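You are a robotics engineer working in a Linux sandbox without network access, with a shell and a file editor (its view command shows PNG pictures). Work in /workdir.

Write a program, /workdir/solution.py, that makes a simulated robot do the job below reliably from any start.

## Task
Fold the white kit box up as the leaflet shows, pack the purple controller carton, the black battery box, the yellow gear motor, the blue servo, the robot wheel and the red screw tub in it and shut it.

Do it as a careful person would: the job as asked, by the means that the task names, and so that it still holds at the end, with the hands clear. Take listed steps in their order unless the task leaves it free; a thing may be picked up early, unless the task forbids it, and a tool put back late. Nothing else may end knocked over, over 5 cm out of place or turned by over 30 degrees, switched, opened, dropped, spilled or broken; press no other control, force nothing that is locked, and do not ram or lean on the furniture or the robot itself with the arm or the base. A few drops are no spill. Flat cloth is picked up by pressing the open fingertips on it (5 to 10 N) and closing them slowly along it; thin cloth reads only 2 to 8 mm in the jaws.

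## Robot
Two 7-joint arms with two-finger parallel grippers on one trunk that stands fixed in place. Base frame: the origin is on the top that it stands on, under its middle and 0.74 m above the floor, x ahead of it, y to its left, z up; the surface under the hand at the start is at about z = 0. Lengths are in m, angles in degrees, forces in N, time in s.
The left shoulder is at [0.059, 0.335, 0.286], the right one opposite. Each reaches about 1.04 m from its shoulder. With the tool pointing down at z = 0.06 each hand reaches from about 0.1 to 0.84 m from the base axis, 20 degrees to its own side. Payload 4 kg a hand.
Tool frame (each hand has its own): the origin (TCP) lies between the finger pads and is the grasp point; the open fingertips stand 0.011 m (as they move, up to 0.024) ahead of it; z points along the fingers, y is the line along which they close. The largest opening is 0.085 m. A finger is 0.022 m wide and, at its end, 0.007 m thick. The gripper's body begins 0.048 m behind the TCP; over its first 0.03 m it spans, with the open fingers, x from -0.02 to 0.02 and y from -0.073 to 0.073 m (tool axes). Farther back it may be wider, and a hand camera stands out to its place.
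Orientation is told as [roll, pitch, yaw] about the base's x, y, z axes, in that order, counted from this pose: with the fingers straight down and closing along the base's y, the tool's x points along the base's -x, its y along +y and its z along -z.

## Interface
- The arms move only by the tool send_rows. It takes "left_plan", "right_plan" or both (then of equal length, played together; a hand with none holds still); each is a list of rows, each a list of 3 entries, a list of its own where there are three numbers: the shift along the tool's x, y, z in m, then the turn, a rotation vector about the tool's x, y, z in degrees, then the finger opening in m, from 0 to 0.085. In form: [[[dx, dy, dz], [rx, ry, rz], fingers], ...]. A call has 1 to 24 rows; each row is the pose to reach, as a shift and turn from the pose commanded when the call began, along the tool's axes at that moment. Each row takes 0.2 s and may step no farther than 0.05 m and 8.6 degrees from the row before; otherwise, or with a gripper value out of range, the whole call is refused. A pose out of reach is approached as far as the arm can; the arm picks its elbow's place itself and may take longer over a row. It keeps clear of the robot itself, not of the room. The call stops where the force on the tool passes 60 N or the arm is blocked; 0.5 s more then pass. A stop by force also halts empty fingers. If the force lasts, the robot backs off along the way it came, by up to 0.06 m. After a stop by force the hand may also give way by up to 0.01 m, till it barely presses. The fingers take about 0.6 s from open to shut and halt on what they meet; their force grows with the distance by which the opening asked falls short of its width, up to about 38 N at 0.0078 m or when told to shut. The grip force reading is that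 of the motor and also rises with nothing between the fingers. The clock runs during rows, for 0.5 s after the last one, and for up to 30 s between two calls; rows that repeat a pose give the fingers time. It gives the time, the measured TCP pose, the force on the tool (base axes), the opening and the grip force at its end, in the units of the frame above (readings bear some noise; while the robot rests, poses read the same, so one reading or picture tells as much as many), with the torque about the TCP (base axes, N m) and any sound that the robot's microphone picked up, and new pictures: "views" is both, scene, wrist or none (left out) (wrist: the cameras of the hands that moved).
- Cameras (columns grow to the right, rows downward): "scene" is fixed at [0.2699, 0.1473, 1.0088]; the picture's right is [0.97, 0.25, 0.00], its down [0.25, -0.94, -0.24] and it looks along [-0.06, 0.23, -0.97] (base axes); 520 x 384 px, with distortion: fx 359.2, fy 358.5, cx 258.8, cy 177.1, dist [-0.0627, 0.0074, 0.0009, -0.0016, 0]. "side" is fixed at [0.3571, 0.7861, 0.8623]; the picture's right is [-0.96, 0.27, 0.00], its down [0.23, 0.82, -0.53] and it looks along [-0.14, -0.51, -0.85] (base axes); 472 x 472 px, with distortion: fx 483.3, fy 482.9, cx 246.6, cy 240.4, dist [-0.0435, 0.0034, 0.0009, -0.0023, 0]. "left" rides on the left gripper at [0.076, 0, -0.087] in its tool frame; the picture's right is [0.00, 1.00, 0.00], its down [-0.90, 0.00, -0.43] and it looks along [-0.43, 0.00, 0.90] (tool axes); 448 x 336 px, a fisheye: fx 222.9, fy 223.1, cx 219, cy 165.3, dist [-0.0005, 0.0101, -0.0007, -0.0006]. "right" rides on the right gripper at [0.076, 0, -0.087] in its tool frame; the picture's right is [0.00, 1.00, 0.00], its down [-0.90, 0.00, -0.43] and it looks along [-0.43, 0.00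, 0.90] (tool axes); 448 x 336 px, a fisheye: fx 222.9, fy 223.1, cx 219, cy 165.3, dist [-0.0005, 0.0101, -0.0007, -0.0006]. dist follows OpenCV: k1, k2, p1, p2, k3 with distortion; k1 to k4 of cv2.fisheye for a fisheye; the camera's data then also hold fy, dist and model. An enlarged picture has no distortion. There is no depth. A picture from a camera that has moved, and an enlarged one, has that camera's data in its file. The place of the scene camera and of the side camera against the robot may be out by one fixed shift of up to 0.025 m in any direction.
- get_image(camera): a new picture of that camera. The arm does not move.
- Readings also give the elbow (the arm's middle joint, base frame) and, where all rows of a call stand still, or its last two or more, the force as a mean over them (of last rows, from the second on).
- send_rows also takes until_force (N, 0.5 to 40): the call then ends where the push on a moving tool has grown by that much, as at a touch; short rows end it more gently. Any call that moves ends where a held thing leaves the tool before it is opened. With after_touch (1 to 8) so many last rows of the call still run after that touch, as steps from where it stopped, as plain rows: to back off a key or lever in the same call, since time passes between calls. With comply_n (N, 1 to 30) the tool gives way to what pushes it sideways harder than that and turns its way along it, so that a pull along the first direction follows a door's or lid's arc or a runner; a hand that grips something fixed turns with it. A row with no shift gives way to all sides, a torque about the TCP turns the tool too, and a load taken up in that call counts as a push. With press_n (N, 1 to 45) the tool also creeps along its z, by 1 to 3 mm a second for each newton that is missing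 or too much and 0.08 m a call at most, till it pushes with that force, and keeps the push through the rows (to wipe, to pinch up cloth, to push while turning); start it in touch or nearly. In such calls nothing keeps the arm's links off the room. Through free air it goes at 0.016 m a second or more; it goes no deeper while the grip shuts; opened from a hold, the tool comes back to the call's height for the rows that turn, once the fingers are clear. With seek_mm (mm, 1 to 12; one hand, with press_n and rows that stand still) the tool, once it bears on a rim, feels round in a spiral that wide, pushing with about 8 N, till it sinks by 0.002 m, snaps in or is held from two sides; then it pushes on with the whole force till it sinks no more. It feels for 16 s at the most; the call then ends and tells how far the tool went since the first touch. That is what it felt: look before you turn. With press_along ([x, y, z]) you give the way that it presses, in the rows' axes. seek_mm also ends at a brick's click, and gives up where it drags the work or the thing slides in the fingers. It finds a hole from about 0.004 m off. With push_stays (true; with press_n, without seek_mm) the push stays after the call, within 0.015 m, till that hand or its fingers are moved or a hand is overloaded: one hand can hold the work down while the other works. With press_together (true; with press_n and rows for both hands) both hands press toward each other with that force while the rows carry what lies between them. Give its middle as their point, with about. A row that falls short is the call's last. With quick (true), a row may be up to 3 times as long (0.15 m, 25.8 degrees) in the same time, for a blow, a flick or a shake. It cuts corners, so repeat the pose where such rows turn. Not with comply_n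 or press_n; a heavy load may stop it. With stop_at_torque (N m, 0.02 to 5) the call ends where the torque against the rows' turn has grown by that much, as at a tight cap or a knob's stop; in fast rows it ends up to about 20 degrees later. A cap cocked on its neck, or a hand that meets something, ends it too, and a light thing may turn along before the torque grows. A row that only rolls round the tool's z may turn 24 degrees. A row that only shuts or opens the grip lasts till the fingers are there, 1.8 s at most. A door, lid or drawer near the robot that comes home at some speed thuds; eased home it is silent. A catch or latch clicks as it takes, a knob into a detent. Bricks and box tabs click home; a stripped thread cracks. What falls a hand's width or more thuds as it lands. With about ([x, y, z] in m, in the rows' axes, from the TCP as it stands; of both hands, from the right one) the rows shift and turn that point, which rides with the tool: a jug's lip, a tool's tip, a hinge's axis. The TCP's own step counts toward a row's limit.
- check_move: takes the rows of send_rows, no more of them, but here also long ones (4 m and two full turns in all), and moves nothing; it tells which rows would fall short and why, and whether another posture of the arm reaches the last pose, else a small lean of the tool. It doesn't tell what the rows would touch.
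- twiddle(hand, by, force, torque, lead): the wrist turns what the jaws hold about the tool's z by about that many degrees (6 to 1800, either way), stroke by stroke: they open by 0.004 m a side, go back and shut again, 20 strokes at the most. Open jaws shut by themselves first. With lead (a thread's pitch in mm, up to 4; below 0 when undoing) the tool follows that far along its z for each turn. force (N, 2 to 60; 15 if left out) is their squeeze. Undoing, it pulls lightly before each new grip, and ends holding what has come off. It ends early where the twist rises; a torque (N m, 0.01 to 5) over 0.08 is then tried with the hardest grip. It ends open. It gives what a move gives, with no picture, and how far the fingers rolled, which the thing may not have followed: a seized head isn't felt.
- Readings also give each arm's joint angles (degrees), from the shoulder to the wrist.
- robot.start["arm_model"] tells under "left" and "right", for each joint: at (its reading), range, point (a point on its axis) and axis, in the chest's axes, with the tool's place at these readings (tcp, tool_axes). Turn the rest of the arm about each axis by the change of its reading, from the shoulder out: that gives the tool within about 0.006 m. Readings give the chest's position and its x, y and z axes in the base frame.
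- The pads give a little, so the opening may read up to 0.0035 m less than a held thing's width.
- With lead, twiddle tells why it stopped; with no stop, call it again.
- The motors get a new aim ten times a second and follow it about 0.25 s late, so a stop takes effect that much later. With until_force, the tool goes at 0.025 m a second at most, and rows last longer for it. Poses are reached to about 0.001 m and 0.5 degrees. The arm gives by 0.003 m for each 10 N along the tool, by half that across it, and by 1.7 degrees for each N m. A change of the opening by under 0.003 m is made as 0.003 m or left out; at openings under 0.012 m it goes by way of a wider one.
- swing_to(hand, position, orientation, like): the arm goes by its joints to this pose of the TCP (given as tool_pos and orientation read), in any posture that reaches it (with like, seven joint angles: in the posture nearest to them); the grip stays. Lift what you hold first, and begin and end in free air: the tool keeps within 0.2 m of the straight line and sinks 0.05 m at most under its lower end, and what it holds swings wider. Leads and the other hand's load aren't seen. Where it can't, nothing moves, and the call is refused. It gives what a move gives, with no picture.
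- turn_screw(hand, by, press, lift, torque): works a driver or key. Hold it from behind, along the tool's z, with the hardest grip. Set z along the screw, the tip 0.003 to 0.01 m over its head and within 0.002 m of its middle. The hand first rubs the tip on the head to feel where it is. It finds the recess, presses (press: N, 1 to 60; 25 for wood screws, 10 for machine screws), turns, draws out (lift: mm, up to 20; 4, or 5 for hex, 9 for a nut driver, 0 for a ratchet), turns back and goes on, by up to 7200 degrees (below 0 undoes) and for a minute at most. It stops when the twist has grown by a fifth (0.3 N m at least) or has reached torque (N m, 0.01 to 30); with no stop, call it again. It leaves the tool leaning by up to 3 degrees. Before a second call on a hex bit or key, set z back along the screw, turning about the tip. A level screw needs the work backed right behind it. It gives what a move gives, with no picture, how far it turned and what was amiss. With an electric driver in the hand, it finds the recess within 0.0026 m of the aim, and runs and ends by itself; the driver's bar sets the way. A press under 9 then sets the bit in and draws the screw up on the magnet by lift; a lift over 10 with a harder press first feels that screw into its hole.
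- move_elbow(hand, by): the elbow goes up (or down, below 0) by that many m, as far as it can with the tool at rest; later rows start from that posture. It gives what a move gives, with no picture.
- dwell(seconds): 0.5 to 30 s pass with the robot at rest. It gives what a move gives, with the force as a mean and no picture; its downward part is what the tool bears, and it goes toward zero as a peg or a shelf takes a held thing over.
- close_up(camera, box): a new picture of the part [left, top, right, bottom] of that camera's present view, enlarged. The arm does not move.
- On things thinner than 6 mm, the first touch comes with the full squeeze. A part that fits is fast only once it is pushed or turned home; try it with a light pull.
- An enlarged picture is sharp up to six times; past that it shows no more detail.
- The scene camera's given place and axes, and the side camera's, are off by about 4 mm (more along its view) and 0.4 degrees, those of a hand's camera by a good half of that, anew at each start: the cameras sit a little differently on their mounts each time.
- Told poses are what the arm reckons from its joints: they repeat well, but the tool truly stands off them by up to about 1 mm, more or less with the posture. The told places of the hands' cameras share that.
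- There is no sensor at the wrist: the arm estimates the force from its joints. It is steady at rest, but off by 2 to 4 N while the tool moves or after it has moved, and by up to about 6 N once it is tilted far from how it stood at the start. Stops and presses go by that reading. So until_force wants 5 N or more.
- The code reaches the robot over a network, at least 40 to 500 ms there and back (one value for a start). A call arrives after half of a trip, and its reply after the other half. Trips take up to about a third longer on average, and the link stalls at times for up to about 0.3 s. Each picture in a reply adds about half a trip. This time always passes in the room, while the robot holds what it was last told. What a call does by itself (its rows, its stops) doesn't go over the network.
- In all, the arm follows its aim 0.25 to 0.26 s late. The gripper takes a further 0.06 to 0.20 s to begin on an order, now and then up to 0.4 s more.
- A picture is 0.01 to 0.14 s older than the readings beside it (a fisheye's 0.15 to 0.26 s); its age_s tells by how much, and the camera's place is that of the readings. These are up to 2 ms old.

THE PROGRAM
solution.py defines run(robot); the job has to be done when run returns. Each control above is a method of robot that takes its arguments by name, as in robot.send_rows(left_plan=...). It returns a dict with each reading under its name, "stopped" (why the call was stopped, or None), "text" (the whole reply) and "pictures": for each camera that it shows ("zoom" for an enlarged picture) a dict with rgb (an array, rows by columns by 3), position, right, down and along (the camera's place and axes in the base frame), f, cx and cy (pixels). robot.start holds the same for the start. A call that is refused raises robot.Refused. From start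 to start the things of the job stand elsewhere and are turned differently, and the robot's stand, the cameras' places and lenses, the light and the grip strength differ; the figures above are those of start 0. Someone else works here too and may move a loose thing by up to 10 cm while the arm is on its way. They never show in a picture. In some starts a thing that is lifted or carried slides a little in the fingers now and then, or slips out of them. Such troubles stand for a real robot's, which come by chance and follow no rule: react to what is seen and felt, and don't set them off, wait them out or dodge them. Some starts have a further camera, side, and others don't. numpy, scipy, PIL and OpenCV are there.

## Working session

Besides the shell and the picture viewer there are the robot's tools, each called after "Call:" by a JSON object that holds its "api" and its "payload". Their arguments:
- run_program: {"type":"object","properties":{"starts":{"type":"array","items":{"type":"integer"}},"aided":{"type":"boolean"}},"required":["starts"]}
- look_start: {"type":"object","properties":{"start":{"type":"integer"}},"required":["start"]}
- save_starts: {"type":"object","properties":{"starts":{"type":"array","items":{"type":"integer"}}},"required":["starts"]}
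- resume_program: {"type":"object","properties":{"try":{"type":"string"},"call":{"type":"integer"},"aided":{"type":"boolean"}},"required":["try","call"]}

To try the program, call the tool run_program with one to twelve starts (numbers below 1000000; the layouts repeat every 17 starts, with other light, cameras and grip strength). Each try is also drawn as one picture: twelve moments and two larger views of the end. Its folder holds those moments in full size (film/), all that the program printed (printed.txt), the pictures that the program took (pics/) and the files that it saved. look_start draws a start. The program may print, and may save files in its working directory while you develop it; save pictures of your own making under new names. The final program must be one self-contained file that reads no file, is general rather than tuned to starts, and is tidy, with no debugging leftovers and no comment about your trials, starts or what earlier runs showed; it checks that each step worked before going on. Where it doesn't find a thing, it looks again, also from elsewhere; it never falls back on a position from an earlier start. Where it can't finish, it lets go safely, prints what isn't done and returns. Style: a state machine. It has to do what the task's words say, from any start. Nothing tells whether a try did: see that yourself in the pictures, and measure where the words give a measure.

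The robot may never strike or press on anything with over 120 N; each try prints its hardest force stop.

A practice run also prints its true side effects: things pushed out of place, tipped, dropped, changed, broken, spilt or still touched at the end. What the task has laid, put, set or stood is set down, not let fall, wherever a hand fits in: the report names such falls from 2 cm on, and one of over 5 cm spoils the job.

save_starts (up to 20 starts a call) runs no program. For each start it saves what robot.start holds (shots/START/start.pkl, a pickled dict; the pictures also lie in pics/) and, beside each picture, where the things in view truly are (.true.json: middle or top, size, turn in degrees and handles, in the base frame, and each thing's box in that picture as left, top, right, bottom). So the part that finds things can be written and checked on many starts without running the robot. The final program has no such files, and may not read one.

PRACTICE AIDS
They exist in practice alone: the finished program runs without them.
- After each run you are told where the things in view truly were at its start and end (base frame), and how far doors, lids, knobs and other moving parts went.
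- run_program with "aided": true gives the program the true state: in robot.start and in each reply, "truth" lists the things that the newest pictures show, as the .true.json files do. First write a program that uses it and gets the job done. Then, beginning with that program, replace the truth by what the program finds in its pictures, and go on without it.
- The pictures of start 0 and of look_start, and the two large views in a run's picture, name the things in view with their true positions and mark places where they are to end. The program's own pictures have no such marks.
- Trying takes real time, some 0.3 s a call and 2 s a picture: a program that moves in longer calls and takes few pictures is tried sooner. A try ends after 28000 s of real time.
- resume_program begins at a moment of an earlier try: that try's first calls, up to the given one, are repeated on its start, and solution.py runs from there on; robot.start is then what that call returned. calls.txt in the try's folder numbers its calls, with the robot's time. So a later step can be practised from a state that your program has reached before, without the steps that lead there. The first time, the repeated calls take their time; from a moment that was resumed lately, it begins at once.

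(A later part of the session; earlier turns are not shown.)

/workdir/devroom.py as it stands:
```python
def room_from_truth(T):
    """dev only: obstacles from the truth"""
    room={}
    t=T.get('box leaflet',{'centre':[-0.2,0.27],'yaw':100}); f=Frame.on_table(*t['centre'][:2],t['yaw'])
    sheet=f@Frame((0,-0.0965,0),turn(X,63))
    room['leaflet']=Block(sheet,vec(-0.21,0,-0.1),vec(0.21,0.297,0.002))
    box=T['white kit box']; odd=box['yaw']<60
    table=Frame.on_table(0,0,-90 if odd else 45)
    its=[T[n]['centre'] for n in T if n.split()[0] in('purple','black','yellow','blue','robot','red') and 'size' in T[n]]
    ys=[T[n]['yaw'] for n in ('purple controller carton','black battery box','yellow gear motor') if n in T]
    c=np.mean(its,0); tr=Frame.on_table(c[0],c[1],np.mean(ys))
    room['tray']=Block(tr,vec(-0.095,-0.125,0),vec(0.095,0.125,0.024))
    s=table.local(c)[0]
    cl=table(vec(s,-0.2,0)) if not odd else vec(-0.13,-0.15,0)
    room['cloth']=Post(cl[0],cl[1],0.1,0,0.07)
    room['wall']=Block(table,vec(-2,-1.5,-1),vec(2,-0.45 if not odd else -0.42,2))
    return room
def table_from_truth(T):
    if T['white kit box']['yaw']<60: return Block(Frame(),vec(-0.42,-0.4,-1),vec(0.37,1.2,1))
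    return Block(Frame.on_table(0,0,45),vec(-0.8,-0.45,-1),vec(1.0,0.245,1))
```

```bash
cd /workdir && sed -n '95,330p' src/20_planner.py
```

```text
        return np.concatenate([hand_spheres(position, axes, np.full(len(joints), width)),
                               limb_spheres(self.shoulder, points[:, 3], points[:, 5])], -2)

    def posture(self, wrist, axes, swivel):
        """Near joint angles and the elbow's place, for an elbow turned so far from its highest place."""
        span = np.linalg.norm(wrist - self.shoulder, axis=-1, keepdims=True)
        line, reach = unit(wrist - self.shoulder), np.clip(span, 0.15, UPPER_ARM + FOREARM - 1e-3)
        side = unit(np.cross(Z, line))
        out = np.cos(swivel)[..., None] * np.cross(line, side) + np.sin(swivel)[..., None] * side
        along = (UPPER_ARM ** 2 - FOREARM ** 2 + reach ** 2) / (2 * reach)
        elbow = self.shoulder + along * line + np.sqrt(np.maximum(UPPER_ARM ** 2 - along ** 2, 0)) * out
        upper, fore, tool = unit(elbow - self.shoulder), unit(wrist - elbow), axes[..., 2]
        pivot4 = unit(np.cross(upper, fore))
        pivot2, pivot6 = unit(np.cross(Z, upper)), unit(np.cross(fore, tool))
        pivot2 = pivot2 * np.where(dot(pivot2, pivot4) < -0.3, -1, 1)[..., None]
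        pivot6 = pivot6 * np.where(dot(pivot6, pivot4) < -0.3, -1, 1)[..., None]
        return self.signs * np.stack([
            np.arctan2(pivot2[..., 0], pivot2[..., 1]), signed_angle(Z, upper, pivot2),
            signed_angle(pivot2, pivot4, upper), signed_angle(upper, fore, pivot4),
            signed_angle(pivot4, pivot6, fore), signed_angle(fore, tool, pivot6),
            signed_angle(pivot6, -axes[..., 1], tool)], -1), elbow

    def inverse(self, position, axes, swivel):
        """For ways of poses: near joint angles, the limbs' spheres and the room left in the joints (as a length).

        The elbow drifts from its first swivel as it does in rows, where the joints move as little as they can."""
        wrist = position - axes[..., 2] * WRIST_TO_TCP
        joints, elbow = self.posture(wrist, axes, swivel)
        for _ in range(min(joints.shape[1] - 1, 2)):
            swing = wrap(self.posture(wrist, axes, swivel + 0.05)[0] - joints, 2 * np.pi) / 0.05
            swing, steps = (swing[:, 1:] + swing[:, :-1]) / 2, wrap(np.diff(joints, axis=1), 2 * np.pi)
            swivel = swivel + np.pad(np.cumsum(-dot(swing, steps) / dot(swing, swing), 1), ((0, 0), (1, 0)))
            joints, elbow = self.posture(wrist, axes, swivel)
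        room = ((JOINT_LIMITS - np.abs(joints)) * (0.1, 0.1, 0.1, 0.2, 0.1, 0.15, 0.09)).min(-1)
        room = np.minimum(room, UPPER_ARM + FOREARM - 0.008 - np.linalg.norm(wrist - self.shoulder, axis=-1))
        room = np.minimum(room, 0.1 * (joints[..., 5] * np.sign(joints[..., :1, 5]) - 0.2))
        return joints, limb_spheres(self.shoulder, elbow, wrist), room

    def refine(self, joints, position, axes):
        """The joint angles next to these that reach the pose exactly."""
        for _ in range(8):
            tcp, tool, points, pivots = (a[0] for a in self.forward(joints[None]))
            error = np.r_[position - tcp, 0.3 * Rotation.from_matrix(axes @ tool.T).as_rotvec()]
            jacobian = np.r_[np.cross(pivots, tcp - points).T, 0.3 * pivots.T]
            joints = joints + jacobian.T @ np.linalg.solve(jacobian @ jacobian.T + 2e-4 * np.eye(6), error)
        return joints


def in_parts(**parts):
    """The rows of named parts in one list, and each part's slice of it."""
    ends = dict(zip(parts, itertools.accumulate(map(len, parts.values()))))
    return sum(parts.values(), []), {name: slice(ends[name] - len(rows), ends[name]) for name, rows in parts.items()}


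class Stroke:
    """A way for the fingertips: rows of x, y, z, opening, pace (m a row) and, where it bears down, the force;
    the tool's axes for all rows or for each; in the note, among other things, the slices of its named parts."""

    def __init__(self, rows, axes, price=0.0, **note):
        self.rows = np.array([(*row, 0.0)[:6] for row in rows], float)
        self.axes, self.price, self.note = np.broadcast_to(axes, (len(rows), 3, 3)), price, note

    def placed(self, frame):
        return Stroke(np.c_[frame(self.rows[:, :3]), self.rows[:, 3:]], frame.axes @ self.axes, self.price, **self.note)

    @property
    def positions(self):
        return self.rows[:, :3] - tip_ahead(self.rows[:, 3:4]) * self.axes[:, :, 2]

    def poses(self, *parts):
        poses = [Pose(p, axes, *row[3:]) for p, axes, row in zip(self.positions, self.axes, self.rows)]
        return [pose for part in parts for pose in poses[self.note[part]]] if parts else poses

    def key_rows(self, apart=0.03):
        """The rows that stand for the whole way."""
        marks, keys = np.c_[self.rows[:, :4], 0.1 * self.axes[:, :, 2]], {0, len(self.rows) - 1}
        while True:
            distance = np.linalg.norm(marks[:, None] - marks[sorted(keys)], axis=-1).min(1)
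            if distance.max() < apart:
                return sorted(keys)
            keys.add(int(distance.argmax()))


Pose = collections.namedtuple("Pose", "position axes width pace load", defaults=[FAST, 0.0])


class Options:
    """Strokes of one kind in the frame of the work, stacked for trying them all at once."""

    def __init__(self, strokes):
        keys = strokes[0].key_rows()
        self.strokes = np.array(strokes, object)
        self.positions = np.array([stroke.positions[keys] for stroke in strokes])
        self.axes = np.array([stroke.axes[keys] for stroke in strokes])
        self.prices = np.array([stroke.price for stroke in strokes])
        self.spheres = hand_spheres(self.positions, self.axes, [stroke.rows[keys, 3] for stroke in strokes])
        self.room = (self.spheres[..., TIPS + 2:, 2] - HAND_RADII[TIPS + 2:]).min((1, 2)) + 0.012

    def avoiding(self, obstacles, keys=slice(None), allowance=0.016, weight=1):
        """Take obstacles into account that keep their place in the frame of the work."""
        gap = clearance(obstacles, self.spheres[:, keys], HAND_RADII)
        self.room = np.minimum(self.room, weight * gap.min(1) + allowance)
        return self

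    def over(self, table, frame):
        """The options whose fingertips come down well within the table."""
        backed = copy.copy(self)
        backed.room = np.minimum(self.room, -table.distance(frame(self.spheres[:, 1:, 0]) * (1, 1, 0)).max(1) - 0.006)
        return backed

    def thinned(self, count):
        """A few of the options that differ most from each other."""
        good = np.flatnonzero(self.room > LEAST_ROOM)
        marks = self.spheres[good, -1][:, [0, 16, 17]].reshape(len(good), 9)
        chosen, distance = [], 1.0 - self.prices[good]
        while len(chosen) < min(count, len(good)):
            chosen.append(np.argmax(distance - 4 * self.prices[good]))
            distance = np.minimum(distance, np.linalg.norm(marks - marks[chosen[-1]], axis=1))
        few, index = copy.copy(self), good[chosen]
        for name in ("strokes", "positions", "axes", "prices", "spheres", "room"):
            setattr(few, name, getattr(self, name)[index])
        return few

    def carried(self, frames):
        """The options in the base frame, with their last pose taken along through frames and lifted off there."""
        moving = copy.copy(self)
        parts = [(frames[0], slice(None)), *((frame, slice(-1, None)) for frame in frames[1:]), (frames[-1], slice(1))]
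        moving.positions = np.concatenate([frame(self.positions[:, part]) for frame, part in parts], 1)
        moving.axes = np.concatenate([frame.axes @ self.axes[:, part] for frame, part in parts], 1)
        moving.spheres = np.concatenate([frame(self.spheres[:, part]) for frame, part in parts], 1)
        return moving


ENOUGH_ROOM, SWING_ROOM, LEAST_ROOM, HIGHEST_HAND = 0.03, 0.022, 0.008, 0.82
SWIVELS = np.radians([0, -18, 18, -38, 38])

# A stroke (in the frame of the work) as one arm can follow it.
Choice = collections.namedtuple("Choice", "hand stroke joints spheres room price")


def merit(room, price):
    return np.minimum(room, ENOUGH_ROOM) - price


class Survey:
    """The choices that one arm has, the best first."""

    def __init__(self, hand, *columns):
        self.hand, self.columns = hand, columns
        self.strokes, self.joints, self.spheres, self.room, self.price = columns

    def __len__(self):
        return len(self.room)

    def __getitem__(self, i):
        return Choice(self.hand, *(column[i] for column in self.columns))

    def only(self, index):
        return Survey(self.hand, *(column[index] for column in self.columns))

    def spread(self, most, apart):
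        """The first choices that differ clearly in fingertip, wrist, camera or elbow."""
        marks = self.spheres[:, -1, [0, 16, 17, len(HAND_RADII) + 5]] * np.array([1, 1, 0.6, 0.5])[:, None]
        marks = np.concatenate([marks, self.spheres[:, 1, [0, 16]]], 1)
        free, chosen = np.ones(len(marks), bool), []
        while free.any() and len(chosen) < most:
            chosen.append(np.argmax(free))
            free &= np.linalg.norm(marks - marks[chosen[-1]], axis=-1).max(-1) > apart
        return self.only(chosen)

    def partner(self, other):
        """The choice that goes best with one of the other arm, and the merit of the two."""
        gap = gap_between(self.spheres, other.spheres, ARM_RADII).min(1) - 0.008
        merits = merit(np.minimum(np.minimum(self.room, other.room), gap), self.price + other.price)
        return merits.max(), self[merits.argmax()]


class Planner:
    """Chooses hands, leans and elbows that keep clear of the room and of each other."""

    def __init__(self, start):
        self.arms = {hand: Arm(hand, start) for hand in HANDS}
        self.things, self.shunned = {}, {hand: [] for hand in HANDS}
        self.random = np.random.default_rng(0)

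    def without(self, *names):
        """The same planner, blind to things that are to be touched."""
        other = copy.copy(self)
        other.things = {name: thing for name, thing in self.things.items() if name not in names}
        return other

    @property
    def room(self):
        return list(self.things.values())

    def round_arm(self, hand):
        """All that stands still round an arm, apart from its own base."""
        return self.room + POLE + ARM_BASE[OTHER[hand]]

    def survey(self, hand, options, frame, joints_now=None):
        """All that one arm can do of the options."""
        index = np.flatnonzero(options.room > LEAST_ROOM)
        hands = frame(options.spheres[index])
        room = np.minimum(options.room[index], clearance(self.room + STAND, hands, HAND_RADII).min(1, initial=1))
        keep = room > LEAST_ROOM
        count = len(SWIVELS)
        index, hands, room = (np.repeat(a[keep], count, 0) for a in (index, hands, room))
        swivel = np.tile(SWIVELS, len(index) // count)
        joints, limbs, slack = self.arms[hand].inverse(
            frame(options.positions[index]), frame.axes @ options.axes[index], swivel[:, None])
        jumps = np.abs(np.diff(joints, axis=1)).max((1, 2), initial=0)
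        room = np.minimum(room, np.minimum(slack.min(1, initial=1), 0.1 * (1.1 - jumps)))
        keep = room > LEAST_ROOM
        index, hands, room, swivel, joints, limbs = (a[keep] for a in (index, hands, room, swivel, joints, limbs))
        room = np.minimum(room, clearance(self.round_arm(hand), limbs, LIMB_RADII).min(1, initial=1))
        price = options.prices[index] + 0.004 * np.abs(swivel)
        if joints_now is not None:
            price = price + 0.002 * np.abs(joints[:, 0] - joints_now[hand]).max(-1, initial=0)
            for posture in self.shunned[hand]:
                price = price + 0.01 * np.exp(-np.sum((joints[:, 0] - posture) ** 2, -1) / 0.6)
        order = np.argsort(-merit(room, price))
        survey = Survey(hand, options.strokes[index], joints, np.concatenate([hands, limbs], -2), room, price)
        return survey.only(order[room[order] > LEAST_ROOM])

    def alone(self, options, frame, joints_now=None, hands=HANDS):
        """The best way for a single hand, or None."""
        surveys = [self.survey(hand, options, frame, joints_now) for hand in hands]
        return max((survey[0] for survey in surveys if survey), key=lambda c: merit(c.room, c.price), default=None)

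    def together(self, work, hold, frame, joints_now=None, tries=8):
        """The best working and holding hand for a step: (merit, worker, holder), or None."""
        best = None
        for hand in HANDS:
            workers = self.survey(hand, work, frame, joints_now)
            if not workers:
                continue
```

```bash
cd /workdir && ./F.sh 068 start110 | cut -c1-260 | head -40; grep -n "inner wall" runs/068_start110/log.txt | cut -c1-200
```

```text
# runs/068_start110 survey:@0 slide:@32 ls@48 slide:@76 rs@86 slide:@103 lbe@115 lfe@132 slide:@149 rfe@160 rbe@177 fw@195 slide:@212 iw@223 lock:@232 
  sound click, click
  !!-> FAILED fw=91/? wt=47/? iw=95/? pinch None moved 2,-1 rfe:99>89 votes [-19308 -13587  -8978      0]
 iw@249 lock:@257 
  !!-> FAILED fw=91/? wt=47/? iw=95/? pinch None moved 2,0  votes [-15847 -11107  -7619      0]
 slide:@283 slide:@292 iw@301 lock:@309 
  stopped send_rows stopped in row 5 (right hand): the force on the tool passed its limit at 60 N (the readings are from after the stop); the commanded pose is now the measured one
 rw@334 slide:@354 lw@363 tf@387 slide:@402 bw@413 seek:@430 +pcc@435 +bbb@455 +ygm@473 +rw@491 +rst@509 slide:@527 +bs@536 count:@554 slide:@559 l@569 
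  ?leriscsi seen box 51,156,87 d0.9 err -4.2,0.7,0.2
  The box is folded, packed and shut.
  END t=1134
73:SLIDE inner wall t=418 call=212 
78:FOLD inner wall t=449 call=223 m10 l z[-0.4  0. ] x[0.9 0. ] @[  30 -105] | r z[ 0.3 -0.1] x[0. 1.] @[-40  35]
81:LOCK inner wall t=466 call=232 
83:CHECK inner wall t=495 call=244 
86:FOLD inner wall t=497 call=249 m10 l z[0.  0.4] x[1. 0.] @[ 60 -41] | r z[ 0.3 -0.1] x[0. 1.] @[-40  35]
89:LOCK inner wall t=508 call=257 
90:CHECK inner wall t=549 call=278 
93:SLIDE inner wall t=551 call=283 
98:SLIDE inner wall t=576 call=292 
103:FOLD inner wall t=597 call=301 m-3 l z[0.2 0.4] x[ 1.  -0.1] @[ 60 -41] | r z[ 0.2 -0.3] x[-1.  0.] @[-15  45]
106:LOCK inner wall t=610 call=309 
108:CHECK inner wall t=651 call=330 
```

```bash
cd /workdir && sed -n '78,112p' runs/068_start110/log.txt | cut -c1-220; cat src/38_tracking.py
```

```text
FOLD inner wall t=449 call=223 m10 l z[-0.4  0. ] x[0.9 0. ] @[  30 -105] | r z[ 0.3 -0.1] x[0. 1.] @[-40  35]
     lerisc seen box 229,194,57 d0.6 err -0.8,-0.4,0.1 wt=42/10 iw=7/36
     le seen box 229,194,56 d1.0 err -0.7,-0.4,-0.2 wt=44/10 iw=6/36
LOCK inner wall t=466 call=232 
   sound click, click
CHECK inner wall t=495 call=244 
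     leriscsi seen box 230,191,56 d0.7 err 0.1,-2.1,0.3 wt=47/88 rfe=99/90
   -> FAILED fw=91/? wt=47/? iw=95/? pinch None moved 2,-1 rfe:99>89 votes [-19308 -13587  -8978      0]
FOLD inner wall t=497 call=249 m10 l z[0.  0.4] x[1. 0.] @[ 60 -41] | r z[ 0.3 -0.1] x[0. 1.] @[-40  35]
     lerisc seen box 230,192,56 d0.6 err 0.2,-1.3,0.4 wt=46/88
     le seen box 229,193,56 d1.0 err 0.4,-0.5,0.4 wt=46/88
LOCK inner wall t=508 call=257 
CHECK inner wall t=549 call=278 
     leriscsi seen box 230,189,56 d0.7 err -0.2,-2.0,0.1 wt=47/89
   -> FAILED fw=91/? wt=47/? iw=95/? pinch None moved 2,0  votes [-15847 -11107  -7619      0]
SLIDE inner wall t=551 call=283 
     move ('right', {'wall': 'left side'}, 11, array([0.169, 0.145]), 91)
     risc seen box 230,189,56 d0.7 err -0.5,-1.7,0.1 wt=41/89
     risc seen box 167,145,90 d1.0 err -0.8,0.5,-0.1 wt=37/89
   cpu slide 10
SLIDE inner wall t=576 call=292 
     move ('right', {'wall': 'left side'}, 2, array([0.176, 0.136]), 91)
     risc seen box 167,145,90 d0.8 err -0.5,0.5,-0.1 wt=34/89
     risc seen box 177,135,90 d0.9 err -1.1,-0.1,-0.1 wt=32/89
   cpu slide 11
FOLD inner wall t=597 call=301 m-3 l z[0.2 0.4] x[ 1.  -0.1] @[ 60 -41] | r z[ 0.2 -0.3] x[-1.  0.] @[-15  45]
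     lerisc seen box 177,135,90 d0.6 err -1.1,-0.2,-0.2 wt=35/89
     le seen box 177,135,90 d0.9 err -1.7,-0.1,-0.3 wt=35/89
LOCK inner wall t=610 call=309 
   stopped send_rows stopped in row 5 (right hand): the force on the tool passed its limit at 60 N (the readings are from after the stop); the commanded pose is now the measured one
CHECK inner wall t=651 call=330 
     leriscsi seen box 178,134,90 d0.7 err 0.7,-0.2,-0.5 wt=85/97 iw=95/84
   -> OK fw=91/90 wt=90/97 iw=90/84 pinch None moved 3,0  votes [-15084  -8435  -5725      0]
FOLD right wing t=651 call=334 m9 l z[ 0.  -0.6] x[-1.  0.] @[163 216] | r z[0.4 0.4] x[0.6 0.6] @[ 30 150]
     lerisc seen box 178,134,90 d0.6 err 0.2,-0.2,-0.5 
# ---------------------------------------------------------------- following the box

CAMERAS = ("scene", "side", "left", "right")
CREASES = [name for name in PANELS if name != "floor"]
MOUNT_SPREAD = {"scene": (0.013, 0.45), "side": (0.013, 0.45), "left": (0.0025, 0.25), "right": (0.0025, 0.25)}
POSTURE_SPREAD = {"scene": (0.0003, 0.01), "side": (0.0003, 0.01), "left": (0.0005, 0.08), "right": (0.0005, 0.08)}


def edge_samples():
    """Points along the panels' edges: their panel, place and direction."""
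    names, points, tangents = [], [], []
    for name, panel in PANELS.items():
        rim = dense_outline(panel.outline, 0.008)
        steps = np.roll(rim, -1, 0) - rim
        long = np.linalg.norm(steps, axis=1) > 0.004
        names += [name] * long.sum()
        points.append((rim + steps / 2)[long])
        tangents.append(unit(steps[long]))
    return names, np.concatenate(points), np.concatenate(tangents)


EDGE_PANELS, EDGE_POINTS, EDGE_TANGENTS = edge_samples()
EDGE_CARRIED = np.array([[carried_by(name, [crease]) for crease in CREASES] for name in EDGE_PANELS])


def six(spread):
    return np.repeat([spread[0], np.radians(spread[1])], 3)


class Tracker:
    """The box's place, its creases and the cameras' mounts, fitted together to the card's outline on the table."""

    def __init__(self):
        self.state = np.zeros(3 + len(CREASES) + 6 * len(CAMERAS))
        self.cov = np.diag(np.r_[np.ones(3), np.full(len(CREASES), np.radians(0.7)),
                                 np.ravel([six(MOUNT_SPREAD[camera]) for camera in CAMERAS])] ** 2)
        self.fast = set()

    @property
    def box(self):
        return Frame.on_table(*self.state[:2], np.degrees(self.state[2]))

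    @property
    def folds(self):
        return dict(zip(CREASES, np.degrees(self.state[3:])))

    def doubt(self, crease=None):
        """How unsure a crease's angle is, or else the place of the card's far ends."""
        spread = np.sqrt(np.diag(self.cov))
        return np.degrees(spread[3 + CREASES.index(crease)]) if crease else np.linalg.norm(spread[:3] * (1, 1, 0.2))

    def reset(self, index, value, spread):
        self.state[index], self.cov[index], self.cov[:, index] = value, 0, 0
        self.cov[index, index] = spread ** 2

    def put_box(self, frame, spread):
        for index, value in enumerate((*frame.origin[:2], np.radians(frame.yaw))):
            self.reset(index, value, spread * (5 if index == 2 else 1))

    def put_folds(self, folds, spread):
        for name, angle in folds.items():
            self.reset(3 + CREASES.index(name), np.radians(angle), np.radians(spread))

    def fasten(self, folds):
        self.put_folds(folds, 0.2)
        self.fast |= set(folds)

    def loosen(self, shift, bend):
        bends = np.radians([0 if name in self.fast else bend if abs(angle) > 3 else 0.3 * bend
                            for name, angle in self.folds.items()])
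        self.cov += np.diag(np.r_[shift, shift, 5 * shift, bends, np.tile(six((0.00005, 0.005)), len(CAMERAS))] ** 2)

    @staticmethod
    def mount_index(view):
        return 3 + len(CREASES) + 6 * CAMERAS.index(view.camera) + np.arange(6)

    def aim(self, view, extra=0.0):
        error = self.state[self.mount_index(view)] + extra
        view.frame = view.told @ Frame(error[:3], Rotation.from_rotvec(error[3:]).as_matrix())

    def edges(self):
        """The edge samples in the base frame: places, directions, panels' normals, and how the state moves them."""
        frames, box = panel_frames(self.box, self.folds), self.box
        axes = np.array([frames[name].axes for name in EDGE_PANELS])
        points = np.einsum("nij,nj->ni", axes, EDGE_POINTS) + [frames[name].origin for name in EDGE_PANELS]
        pivots = np.array([frames[name].axes @ np.cross(PANELS[name].outward, Z) for name in CREASES])
        centres = np.array([frames[name](PANELS[name].crease) for name in CREASES])
        bending = np.cross(pivots, points[:, None] - centres) * EDGE_CARRIED[..., None]
        sliding = np.stack([X + 0 * points, Y + 0 * points, np.cross(Z, points - box.origin)], 1)
        return points, np.einsum("nij,nj->ni", axes, EDGE_TANGENTS), axes[:, :, 2], np.hstack([sliding, bending])

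    @staticmethod
    def measure(view, card, outlines, edges, reach):
        """For the samples that a view shows: how far outside the seen edge lies (px), its slopes and its noise."""
        points, tangents, faces, motions = edges
        local = view.frame.local(points)
        pixels = view.lens(local)
        slopes = np.stack([view.lens(local + 1e-4 * axis) - pixels for axis in np.eye(3)], -1) / 1e-4
        along = unit(np.einsum("nij,nj->ni", slopes, tangents @ view.frame.axes))
        normals = along[:, ::-1] * (1, -1)
        thickness = np.abs(dot(normals, np.einsum("nij,nj->ni", slopes, faces @ view.frame.axes))) * CARD / 2
        mask = view.mask(outlines).astype(np.float32)
        covered = [view.sample(mask, (pixels + side * 2.5 * normals)[None], 1.0)[0] for side in (1, -1)]
        normals = normals * np.sign(covered[1] - covered[0])[:, None]
        keep = np.flatnonzero((np.abs(covered[1] - covered[0]) > 0.9) & (local[:, 2] > 0.03))
        if not len(keep):
            return np.zeros(0), np.zeros((0, motions.shape[1] + 6)), np.zeros(0)
        offsets = np.arange(-reach - 3, reach + 3.1, 0.5)
        line = pixels[keep, None] + (thickness[keep, None] + offsets)[..., None] * normals[keep, None]
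        profile = sum(view.sample(view.contrast, line + aside * along[keep, None]) for aside in (-1.5, 0, 1.5)) / 3
        rise = np.gradient(profile, axis=1)
        inside, outside = view.sample(card, line), view.sample(view.green, line)
        valid = (inside[:, :-12] > 0.3) & (outside[:, 12:] > 0.3)
        strength = np.where(valid, rise[:, 6:-6], 0) * np.exp(-0.5 * (offsets[6:-6] / reach) ** 2)
        found = strength.max(1) > 0.008
        window = strength.argmax(1)[:, None] + 6 + np.arange(-4, 5)
        peak = np.take_along_axis(rise, window, 1)
        peak = np.maximum(peak - 0.4 * peak[:, 4:5], 0) + 1e-9
        misses = (dot(peak, offsets[window]) / peak.sum(1))[found]
        keep = keep[found]
        pull = np.einsum("ni,nij->nj", normals[keep], slopes[keep])
        by_state = np.einsum("nj,nkj->nk", pull @ view.frame.axes.T, motions[keep])
        slope = np.c_[by_state, -pull, np.cross(pull, local[keep])]
        return misses, slope, np.hypot(0.5, 0.0005 * np.linalg.norm(pull, axis=1))

    def update(self, judge):
        """Take a judge's views in; gives the number of edge samples that fit."""
        seen = list(judge.evidence("card"))
        size, own = len(self.state), 3 + len(CREASES)
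        prior = np.r_[self.state, np.zeros(6 * len(seen))]
        trust = np.diag(np.r_[np.zeros(size), np.ravel([six(POSTURE_SPREAD[view.camera]) for view, _ in seen]) ** -2.0])
        trust[:size, :size] = np.linalg.inv(self.cov)
        state = prior.copy()
        for reach in (11, 8, 6, 4, 3, 2.5, 2.5):
            information, gradient, fitting = trust.copy(), trust @ (prior - state), 0
            edges, outlines = self.edges(), box_shape(self.folds).placed(self.box)
            for k, (view, card) in enumerate(seen):
                posture = size + 6 * k + np.arange(6)
                self.aim(view, state[posture])
                misses, slope, noise = self.measure(view, card, outlines, edges, reach)
                index, slope = np.r_[:own, self.mount_index(view), posture], np.c_[slope, slope[:, own:]]
                weights = 0.3 / noise ** 2 / (1 + (misses / (0.4 * reach)) ** 2) ** 2
                information[np.ix_(index, index)] += (slope.T * weights) @ slope
                gradient[index] += slope.T @ (weights * misses)
                fitting += np.sum(np.abs(misses) < 1.2)
            cov = np.linalg.inv(information)
            state += cov @ gradient
            self.state = state[:size].copy()
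        self.cov = cov[:size, :size]
        return fitting
```

```bash
cd /workdir && sed -n '60,206p' src/39_room.py
```

```text
def map_cells(outlines):
    cells = np.zeros(MAP_GRID.shape[:2], np.uint8)
    for outline in outlines:
        cv2.fillPoly(cells, [np.int32((outline[:, :2] - MAP_TICKS[0]) / MAP_STEP + 0.5)], 1)
    return cells > 0


def walls_round(table, leaflet, tray):
    """The table stands in a corner: one wall is behind the leaflet, the other at the end away from the tray."""
    back = np.sign(table.frame.axes[:, 1] @ leaflet.axes[:, 1])
    far = -np.sign(table.frame.local(tray.origin)[0] - table.frame.local(leaflet.origin)[0])
    return {"back of the room": Block(table.frame, vec(-3, back * table.half[1], -3), vec(3, back * 3, 3)),
            "end of the room": Block(table.frame, vec(far * table.half[0], -3, -3), vec(far * 3, 3, 3))}


class Eyes:
    """Takes pictures and keeps what they show: the table, what stands on it, and the box."""

    def __init__(self, robot, hands):
        self.robot, self.hands, self.tracker, self.gains = robot, hands, Tracker(), {}
        self.fixed = [camera for camera in robot.start["pictures"] if camera not in HANDS]
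        self.table = self.tray = self.leaflet = self.votes = None
        self.items = {}

    def view(self, camera, picture):
        gains = table_gains(picture["rgb"])
        gains = self.gains.get(camera, np.full(3, 1 / 210)) if gains is None else gains
        self.gains[camera] = (gains + self.gains.get(camera, gains)) / 2
        arms = [np.c_[self.hands.spheres(hand)[0], ARM_RADII] for hand in HANDS]
        view = View(camera, picture, self.gains[camera], np.concatenate([POLE_SPHERES, BASE_SPHERES, *arms]))
        self.tracker.aim(view)
        return view

    def look(self, *cameras):
        return [self.view(camera, self.robot.get_image(camera=camera)["pictures"][camera]) for camera in cameras]

    def judge(self, views, *things):
        """A judge that is unsure of what lies past the table or on these things (shape, frame)."""
        outlines = [outline for shape, frame in things for outline in shape.placed(frame)]
        return Judge(views, lambda view: view.off(self.table) | (bool(outlines) and view.mask(outlines) > 0))

    def box_judge(self, views):
        return self.judge(views, (TRAY, self.tray), (LEAFLET, self.leaflet))

    def hiding_panels(self, view, place):
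        """The panels of the box whose planes part a place from the camera."""
        frames, ends = panel_frames(self.tracker.box, self.tracker.folds), [view.frame.origin, place + 0.01 * Z]
        return [(Shape([("card", rim)]), frames[name]) for name, rim in RIMS.items()
                if frames[name].local(ends)[:, 2].prod() < 0]

    def find_item(self, name, views, near, reach):
        """Look for a thing to pack in one view after the other, note where it is and tell whether it was seen."""
        for view in views:
            judge, rated = self.judge([view], *self.hiding_panels(view, near)), []
            for shape in LOOKS[name]:
                frames = [judge.fit(shape, place) for place in judge.patches(shape)
                          if np.linalg.norm(place.origin - near) < reach]
                rated += [(judge.coverage(shape, frame), frame) for frame in frames]
            coverage, frame = max(rated, key=lambda pair: pair[0], default=(0, None))
            if coverage > (0.5 if np.linalg.norm(near - view.frame.origin) < 0.35 else 0.6):
                self.items[name] = frame
                return True
        return False

    def find_all(self, views):
        """Find the table, the tray with its things, the leaflet and the blank."""
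        self.table, blank = table_block(table_map(views)), box_shape({})
        middle, across, judge = self.table.frame.origin, self.table.frame.axes[:, 1], self.judge(views)
        vivid = [place.origin for shape, *_ in LOOKS.values() if shape.paint in HUES for place in judge.patches(shape)]
        self.tray, pairs = judge.find(TRAY, *((np.median(vivid, 0), 0.15) if vivid else (middle, 0.8))), []

        def faces_away(frame):
            return (frame.origin - middle) @ across * (frame.axes[:, 1] @ across) < 0

        def candidates(shape, *others):
            """A leaflet stands with its face to the table's middle."""
            frames = self.judge(views, (TRAY, self.tray), *others).candidates(shape, middle, 0.75, 6)
            return sorted(frames, key=faces_away) if shape is LEAFLET else frames

        for first, second in ((blank, LEAFLET), (LEAFLET, blank)):
            for frame in candidates(first)[:2 if first is blank else 1]:
                other = candidates(second, (first, frame))[0]
                both = Shape([("card", outline) for outline in first.placed(frame) + second.placed(other)])
                pairs.append((judge.score(both, Frame()), *((frame, other) if first is blank else (other, frame))))
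        _, box, self.leaflet = max(pairs, key=lambda pair: pair[0])
        self.tracker = Tracker()
        self.tracker.put_box(self.box_judge(views).climb(blank, box, 0.004), 0.01)
        self.tracker.update(self.box_judge(views))
        for view in views:
            self.tracker.aim(view)

    def obstacles(self, views):
        """All that the arms and the card must keep off, from views in which the blank lies flat."""
        blank, bare = (box_shape({}), self.tracker.box), table_map(views)
        self.table = table_block(bare)
        self.leaflet = self.judge(views, (TRAY, self.tray), blank).climb(LEAFLET, self.leaflet, 0.008)
        self.tray = self.judge(views, (LEAFLET, self.leaflet), blank).climb(TRAY, self.tray, 0.004)
        things = [blank, (TRAY, self.tray), (LEAFLET, self.leaflet)]
        shown = np.any([view.sample(1 - (view.robot | unsure).astype(np.float32), view.pixels(MAP_GRID)) > 0.9
                        for view, unsure in zip(views, self.judge(views, *things).unsure)], 0)
        known = map_cells([outline for shape, frame in things for outline in shape.placed(frame)])
        known |= clearance(STAND, MAP_GRID[:, :, None]) < 0.01
        other = ~bare & ~ndimage.binary_dilation(known) & (self.table.distance(MAP_GRID) < -0.015)
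        heaps = ndimage.binary_opening(other & shown, np.ones((4, 4)))
        heaps |= ndimage.binary_opening(other, np.ones((14, 14)))
        return {"leaflet": Block(self.leaflet @ LEAFLET_SLOPE, vec(-0.21, 0, -0.1), vec(0.21, 0.297, 0.002)),
                "leaflet's foot": Block(self.leaflet, vec(-0.21, -0.0965, -1), vec(0.21, 0.0965, 0.004)),
                "tray": Block(self.tray, vec(-0.095, -0.125, -1), vec(0.095, 0.125, 0.024)),
                "heaps": Heaps(heaps, 0.08), **walls_round(self.table, self.leaflet, self.tray)}

    def expect(self, outcomes, head_start=1.0):
        """Take the last of a step's outcomes to be so, till the votes of the pictures overtake it."""
        self.votes = np.r_[np.zeros(len(outcomes) - 1), head_start]
        self.tracker.put_folds(outcomes[-1], 7)

    def follow_box(self, views, outcomes=None, reach=0.16):
        """Update the box from new views and, after a step, weigh its outcomes: gives "seen", "unseen" or "lost"."""
        tracker, judge = self.tracker, self.box_judge(views)
        tracker.loosen(0.0003, 0.4)
        shapes = [box_shape({**tracker.folds, **outcome}) for outcome in outcomes or [{}]]
        votes = self.votes if outcomes else np.zeros(1)

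        def tried(frame):
            for step in (0.006, 0.002):
                shape = shapes[np.argmax(votes + [judge.score(shape, frame) for shape in shapes])]
                frame = judge.climb(shape, frame, step)
            score, size = judge.tally(shape, frame)
            return score, size, frame, shape

        score, size, frame, shape = tried(tracker.box)
        if size > 600 and score < 0.9 * size:
            frames = judge.candidates(shape, frame.origin, reach, 8)
            others = map(tried, [frame for frame in frames if abs(wrap(frame.yaw - tracker.box.yaw)) < 100][:2])
            score, size, frame, shape = max([(score + 0.02 * size, size, frame, shape), *others], key=lambda t: t[0])
        if size < 600 or score < 0.85 * size:
            return "unseen" if size < 600 else "lost"
        moved = np.linalg.norm(frame(FLOOR_CORNERS) - tracker.box(FLOOR_CORNERS), axis=1).max()
        if moved > 0.004 and score - judge.score(shape, tracker.box) > 0.015 * size:
            tracker.put_box(frame, 0.004)
        if outcomes:
            self.votes = votes + [judge.score(shape, frame) for shape in shapes]
            if votes.argmax() != self.votes.argmax():
                tracker.put_folds(outcomes[self.votes.argmax()], 7)
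        return "seen" if tracker.update(judge) > 25 else "unseen"
```

```bash
cd /workdir && cat ld.py; cat dev.py | head -120; grep -n "force(" src/*.py; ls *.py | tr '\n' ' '
```

```text
import glob,sys,time
for f in sorted(glob.glob('/workdir/src/[12345]*.py'))+['/workdir/devroom.py']: exec(compile(open(f).read(),f,'exec'))
_print=print; exec(open('/workdir/dev.py').read()); print=log=_print
import lib,pickle
class NoRobot:
    start={}; Refused=KeyError
def offline(run,call):
    return restore(Spy(NoRobot()),load_snap(open(f'/workdir/runs/{run}/snap_{call}.z','rb').read()))
def plot(j,boxes=(),title='',arms=True,things=None,table=None):
    g=MAP_GRID+Z*0.003; im=np.full(g.shape,255,np.uint8); im[(table or j.eyes.table).distance(g)<0]=(170,210,170)
    for n,o in list((things or j.planner.things).items())+[('s',s) for s in STAND]: im[o.distance(g)<0]={'heaps':(0,0,255),'tray':(90,90,90),'s':(0,0,0)}.get(n,(200,150,100))
    px=lambda p:np.int32((np.asarray(p)[...,:2]-MAP_TICKS[0])/MAP_STEP+.5)
    for k,(b,f) in enumerate(boxes or [(j.box,j.folds)]):
        fr=panel_frames(b,f)
        for n,p in PANELS.items(): cv2.polylines(im,[px(fr[n](p.outline))],True,[(120,0,120),(0,120,200),(0,140,0),(200,0,0)][k%4],1)
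    if arms:
        for h in HANDS:
            s=j.hands.spheres(h)[0]; pts=px(np.array([j.planner.arms[h].shoulder,s[len(HAND_RADII)+5],s[16],s[0]])); cv2.polylines(im,[pts],False,(0,0,160),2)
    im=im[::-1][70:430,90:450].copy(); cv2.putText(im,title,(3,14),0,0.5,(0,0,0),1); return im


# ======== dev only
import time as _time, traceback as _tb, pickle as _pk, io as _io, zlib as _zl, base64 as _b64
def print(*a):
    open('log.txt','a').write(' '.join(str(x) for x in a)+'\n')
log=print
np.set_printoptions(precision=4,suppress=True,linewidth=200); cv2.setNumThreads(1)
ALIAS={'left lid wing':'left wing','right lid wing':'right wing','lid flap':'tuck flap'}
ab=lambda k:''.join(w[0] for w in k.split())+k[-1]*(k=='lid')
SNAP=None
class _P(_pk.Pickler):
    def persistent_id(s,o): return o.__name__ if isinstance(o,type) and globals().get(o.__name__) is o else None
class _U(_pk.Unpickler):
    def persistent_load(s,n): return globals()[n]
def snap_of(j):
    e=j.eyes; rd={k:v for k,v in j.hands.reading.items() if k not in('pictures','text','truth')}
    d=dict(n=j.robot.n,failures=dict(j.placer.failures),reading=rd,aim=j.hands.aim,things=j.planner.things,T=j.robot.T,
           eyes={k:v for k,v in vars(e).items() if k not in('robot','hands') and not callable(v) or isinstance(v,Frame)},
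           job={k:v for k,v in vars(j).items() if k not in('robot','planner','hands','eyes','placer','plan') and not callable(v)})
    b=_io.BytesIO(); _P(b).dump(d); return _zl.compress(b.getvalue())
def load_snap(raw): return _U(_io.BytesIO(_zl.decompress(raw))).load()
def restore(spy,d):
    spy.start={**d['reading'],**spy.start,'pictures':dict.fromkeys(d['eyes']['fixed'])}; spy.n=d['n']; spy.T={**d['T'],**spy.T}
    j=Job(spy); vars(j.eyes).update(d['eyes']); vars(j).update(d['job']); j.hands.aim=d['aim']; j.planner.things=d['things']
    th=j.planner.things
    for n,top in (('tray',0.024),("leaflet's foot",0.004)):
        if n in th: th[n]=Block(Frame(th[n].frame.origin*(1,1,0),th[n].frame.axes),th[n].half*(-1,-1,0)-Z,th[n].half*(1,1,0)+Z*top)
    j.placer.table,j.placer.tray=j.eyes.table,j.eyes.tray; j.placer.failures.update(d.get('failures',{}))
    if not hasattr(j.eyes.tracker,'fast'):
        j.eyes.tracker.fast=set()
        if 'inner wall' not in j.todo: j.eyes.tracker.fasten(LOCKED)
    return j
class Spy:
    def __init__(s,r): s.r=r; s.start=dict(r.start); s.Refused=r.Refused; s.T={}; s.fresh={}; s.n=0; s.np=0; s.take(r.start)
    def take(s,rep):
        got={ALIAS.get(t['name'].replace('white kit box ',''),t['name'].replace('white kit box ','')):t for t in rep.get('truth') or []}; s.T.update(got); s.fresh.update(got)
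    def __getattr__(s,k):
        f=getattr(s.r,k)
        def g(**kw):
            try: rep=f(**kw)
            except s.Refused as e: log('   refused',k,str(e)[:150],kw if k=='swing_to' else ''); raise
            s.n+=1
            if k in('send_rows','swing_to'):
                with open('moves.pkl','ab') as fh: _pk.dump((s.n,k,kw,{q:v for q,v in rep.items() if q not in('pictures','truth','text')}),fh)
            if k=='get_image': s.np+=1; s.take(rep)
            else: s.fresh={}
            if rep.get('stopped'): log('   stopped',k,rep['stopped'][:200])
            for key in rep:
                if 'sound' in key or 'heard' in key: log('   sound',rep[key])
            return rep
        return g
def box_err(j):
    r=j.robot; t=r.fresh.get('white kit box'); tr=j.eyes.tracker; out='box %d,%d,%d d%.1f'%(*(tr.box.origin[:2]*1000),tr.box.yaw,tr.doubt()*1000)
    if t: out+=' err %.1f,%.1f,%.1f'%(*((tr.box.origin[:2]-t['centre'][:2])@tr.box.axes[:2,:2]*1000),wrap(tr.box.yaw-t['yaw']))+(' TILT %s'%t['tilt'] if t['tilt']>1 else '')
    return out
def fold_err(j,only=None):
    f=j.eyes.tracker.folds; T=j.robot.fresh
    return ' '.join('%s=%d/%s'%(ab(k),round(f[k]),round(T[k]['now']) if k in T else '?') for k in f if (only and k in only) or (k in T and abs(f[k]-T[k]['now'])>6))
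def truth(j,*names,cams=('scene',)):
    for c in cams: j.robot.get_image(camera=c)
    T=j.robot.fresh; t=T.get('white kit box'); b=j.box
    return ' '.join('%s=%s'%(ab(k),round(T[k]['now']) if k in T else '?') for k in names)+(' box %.1f,%.1f,%.1f t%s'%(*(b.local(t['centre'])[:2]*1000),wrap(t['yaw']-b.yaw),t['tilt']) if t else '')
def params(c):
    if not c: return ''
    a=c.stroke.axes[0]; return '%s z%s x%s @%s'%(c.hand[0],a[:,2].round(1)[:2],a[:,0].round(1)[:2],(c.stroke.rows[-1 if c.stroke.rows[-1,5] else 2,:2]*1000).round().astype(int))
def instrument(j):
    last=[-1]; before={}
    def wrap_state(n):
        f=getattr(j,n)
        def g(*a,**k):
            t0=_time.process_time(); step=j.step
            if n=='choose' and last[0]!=j.robot.n: last[0]=j.robot.n; open('snap_%d.z'%j.robot.n,'wb').write(snap_of(j))
            if n not in('choose',): log('%s %s t=%d call=%d'%(n.upper(),j.step,j.hands.reading['time'],j.robot.n),
                'm%d %s | %s'%(j.plan[0]*1000,params(j.plan[1]),params(j.plan[2])) if n=='fold' else '')
            if n=='check': before.clear(); before.update(j.robot.T)
            r=f(*a,**k); dt=_time.process_time()-t0
            if n=='check':
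                T=j.robot.T; own=outcomes(step)[-1]; b,c=before.get('white kit box'),T.get('white kit box')
                side=' '.join('%s:%d>%d'%(ab(k),before[k]['now'],T[k]['now']) for k in PANELS if k in T and k in before and k not in own and abs(T[k]['now']-before[k]['now'])>7)
                log('   ->','OK' if step not in j.todo else 'FAILED',fold_err(j,own),'pinch',j.pinched,'moved %d,%d'%(1000*np.hypot(*np.subtract(c['centre'],b['centre'])[:2]),wrap(c['yaw']-b['yaw'])) if b else '',side,
                    'votes',(j.eyes.votes-j.eyes.votes.max()).round().astype(int))
            if dt>8: log('   cpu',n,round(dt))
            return r
        setattr(j,n,g)
    for n in 'survey choose slide fold lock shut check seek fetch unblock stow put_back count recover give_up'.split(): wrap_state(n)
    fb=j.eyes.follow_box
    def follow_box(views,*a,**k):
        r=fb(views,*a,**k); log('    ',''.join(v.camera[:2] for v in views),r,box_err(j),fold_err(j)); return r
    j.eyes.follow_box=follow_box
    fi=j.eyes.find_item
    def find_item(name,views,*a,**k):
        r=fi(name,views,*a,**k); t=j.robot.fresh.get(name); f=j.eyes.items.get(name)
        if t and 'motor' in name: t={**t,'centre':Frame.on_table(*t['centre'][:2],t['yaw'])(-0.009*X).round(3)}
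        log('     item',name.split()[-1],views[0].camera,r,'err %.1f,%.1f,%d'%(*((f.origin[:2]-t['centre'][:2])*1000),wrap(f.yaw-t['yaw'],180)*(not KINDS[name].round)) if r and t else f.origin[:2] if r else t and t['centre'],'TILT %s'%t['tilt'] if t and t['tilt']>3 else ''); return r
    j.eyes.find_item=find_item
    mv=j.placer.move
    def move(*a):
        r=mv(*a); log('     move',r and (r[1].hand,r[1].stroke.note,len(r[0]),r[0][-1].origin[:2].round(3),round(r[0][-1].yaw))); return r
    j.placer.move=move
    RES=[]; up=j.eyes.tracker.__class__.update
    def update(self,judge):
        r=up(self,judge); t=j.robot.fresh.get('white kit box')
        if t: RES.append((self.box.origin[:2],self.box.yaw,t['centre'],t['yaw'],len(j.todo))); _pk.dump(RES,open('res.pkl','wb'))
        return r
    j.eyes.tracker.__class__.update=update
class Enough(BaseException): pass
def run(robot):
    try:
        snaps=[load_snap(_b64.b64decode(x)) for x in ([SNAP] if isinstance(SNAP,str) else SNAP or [])]
        j=restore(Spy(robot),min(snaps,key=lambda d:np.abs(np.subtract(d['reading']['left_joint angles']+d['reading']['right_joint angles'],robot.start['left_joint angles']+robot.start['right_joint angles'])).sum() if 'left_joint angles' in robot.start else np.abs(np.subtract([d['reading'][h+'_tool_pos'] for h in HANDS],[robot.start['pictures'].get(h,{'position':d['reading'][h+'_tool_pos']})['position'] for h in HANDS])).sum())) if SNAP else Job(Spy(robot))
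        instrument(j)
        if SNAP: j.survey=j.choose
        dev_hook(j); j.run()
        log('END t=%d'%j.hands.reading['time'])
    except Enough: log('ENOUGH')
    except Exception: log(_tb.format_exc())
def stop_before(j,*names):
    f=j.choose
    def choose():
src/40_motion.py:40:    def force(self, hand):
base.py build.py dev.py devmodel.py devroom.py e1.py e10.py e11.py e12.py e13.py e14.py e15.py e16.py e17.py e18.py e19.py e2.py e20.py e21.py e22.py e23.py e24.py e25.py e26.py e27.py e2b.py e3.py e4.py e5.py e6.py e7.py e8.py e9.py ed.py geo0.py ld.py lib.py m1.py m2.py m3.py mos.py mv.py p1.py p2.py pic.py q1.py q10.py q11.py q12.py q13.py q14.py q15.py q16.py q17.py q18.py q19.py q2.py q20.py q3.py q30.py q4.py q40.py q5.py q6.py q7.py q8.py q9.py rooms.py s1.py s2.py s3.py s4.py sheet.py sim.py solution.py t1.py t2.py t3.py t4.py t5.py t6.py t7.py top.py v1.py v10.py v11.py v12.py v13.py v2.py v3.py v4.py v5.py v6.py v7.py v8.py v9.py 
```

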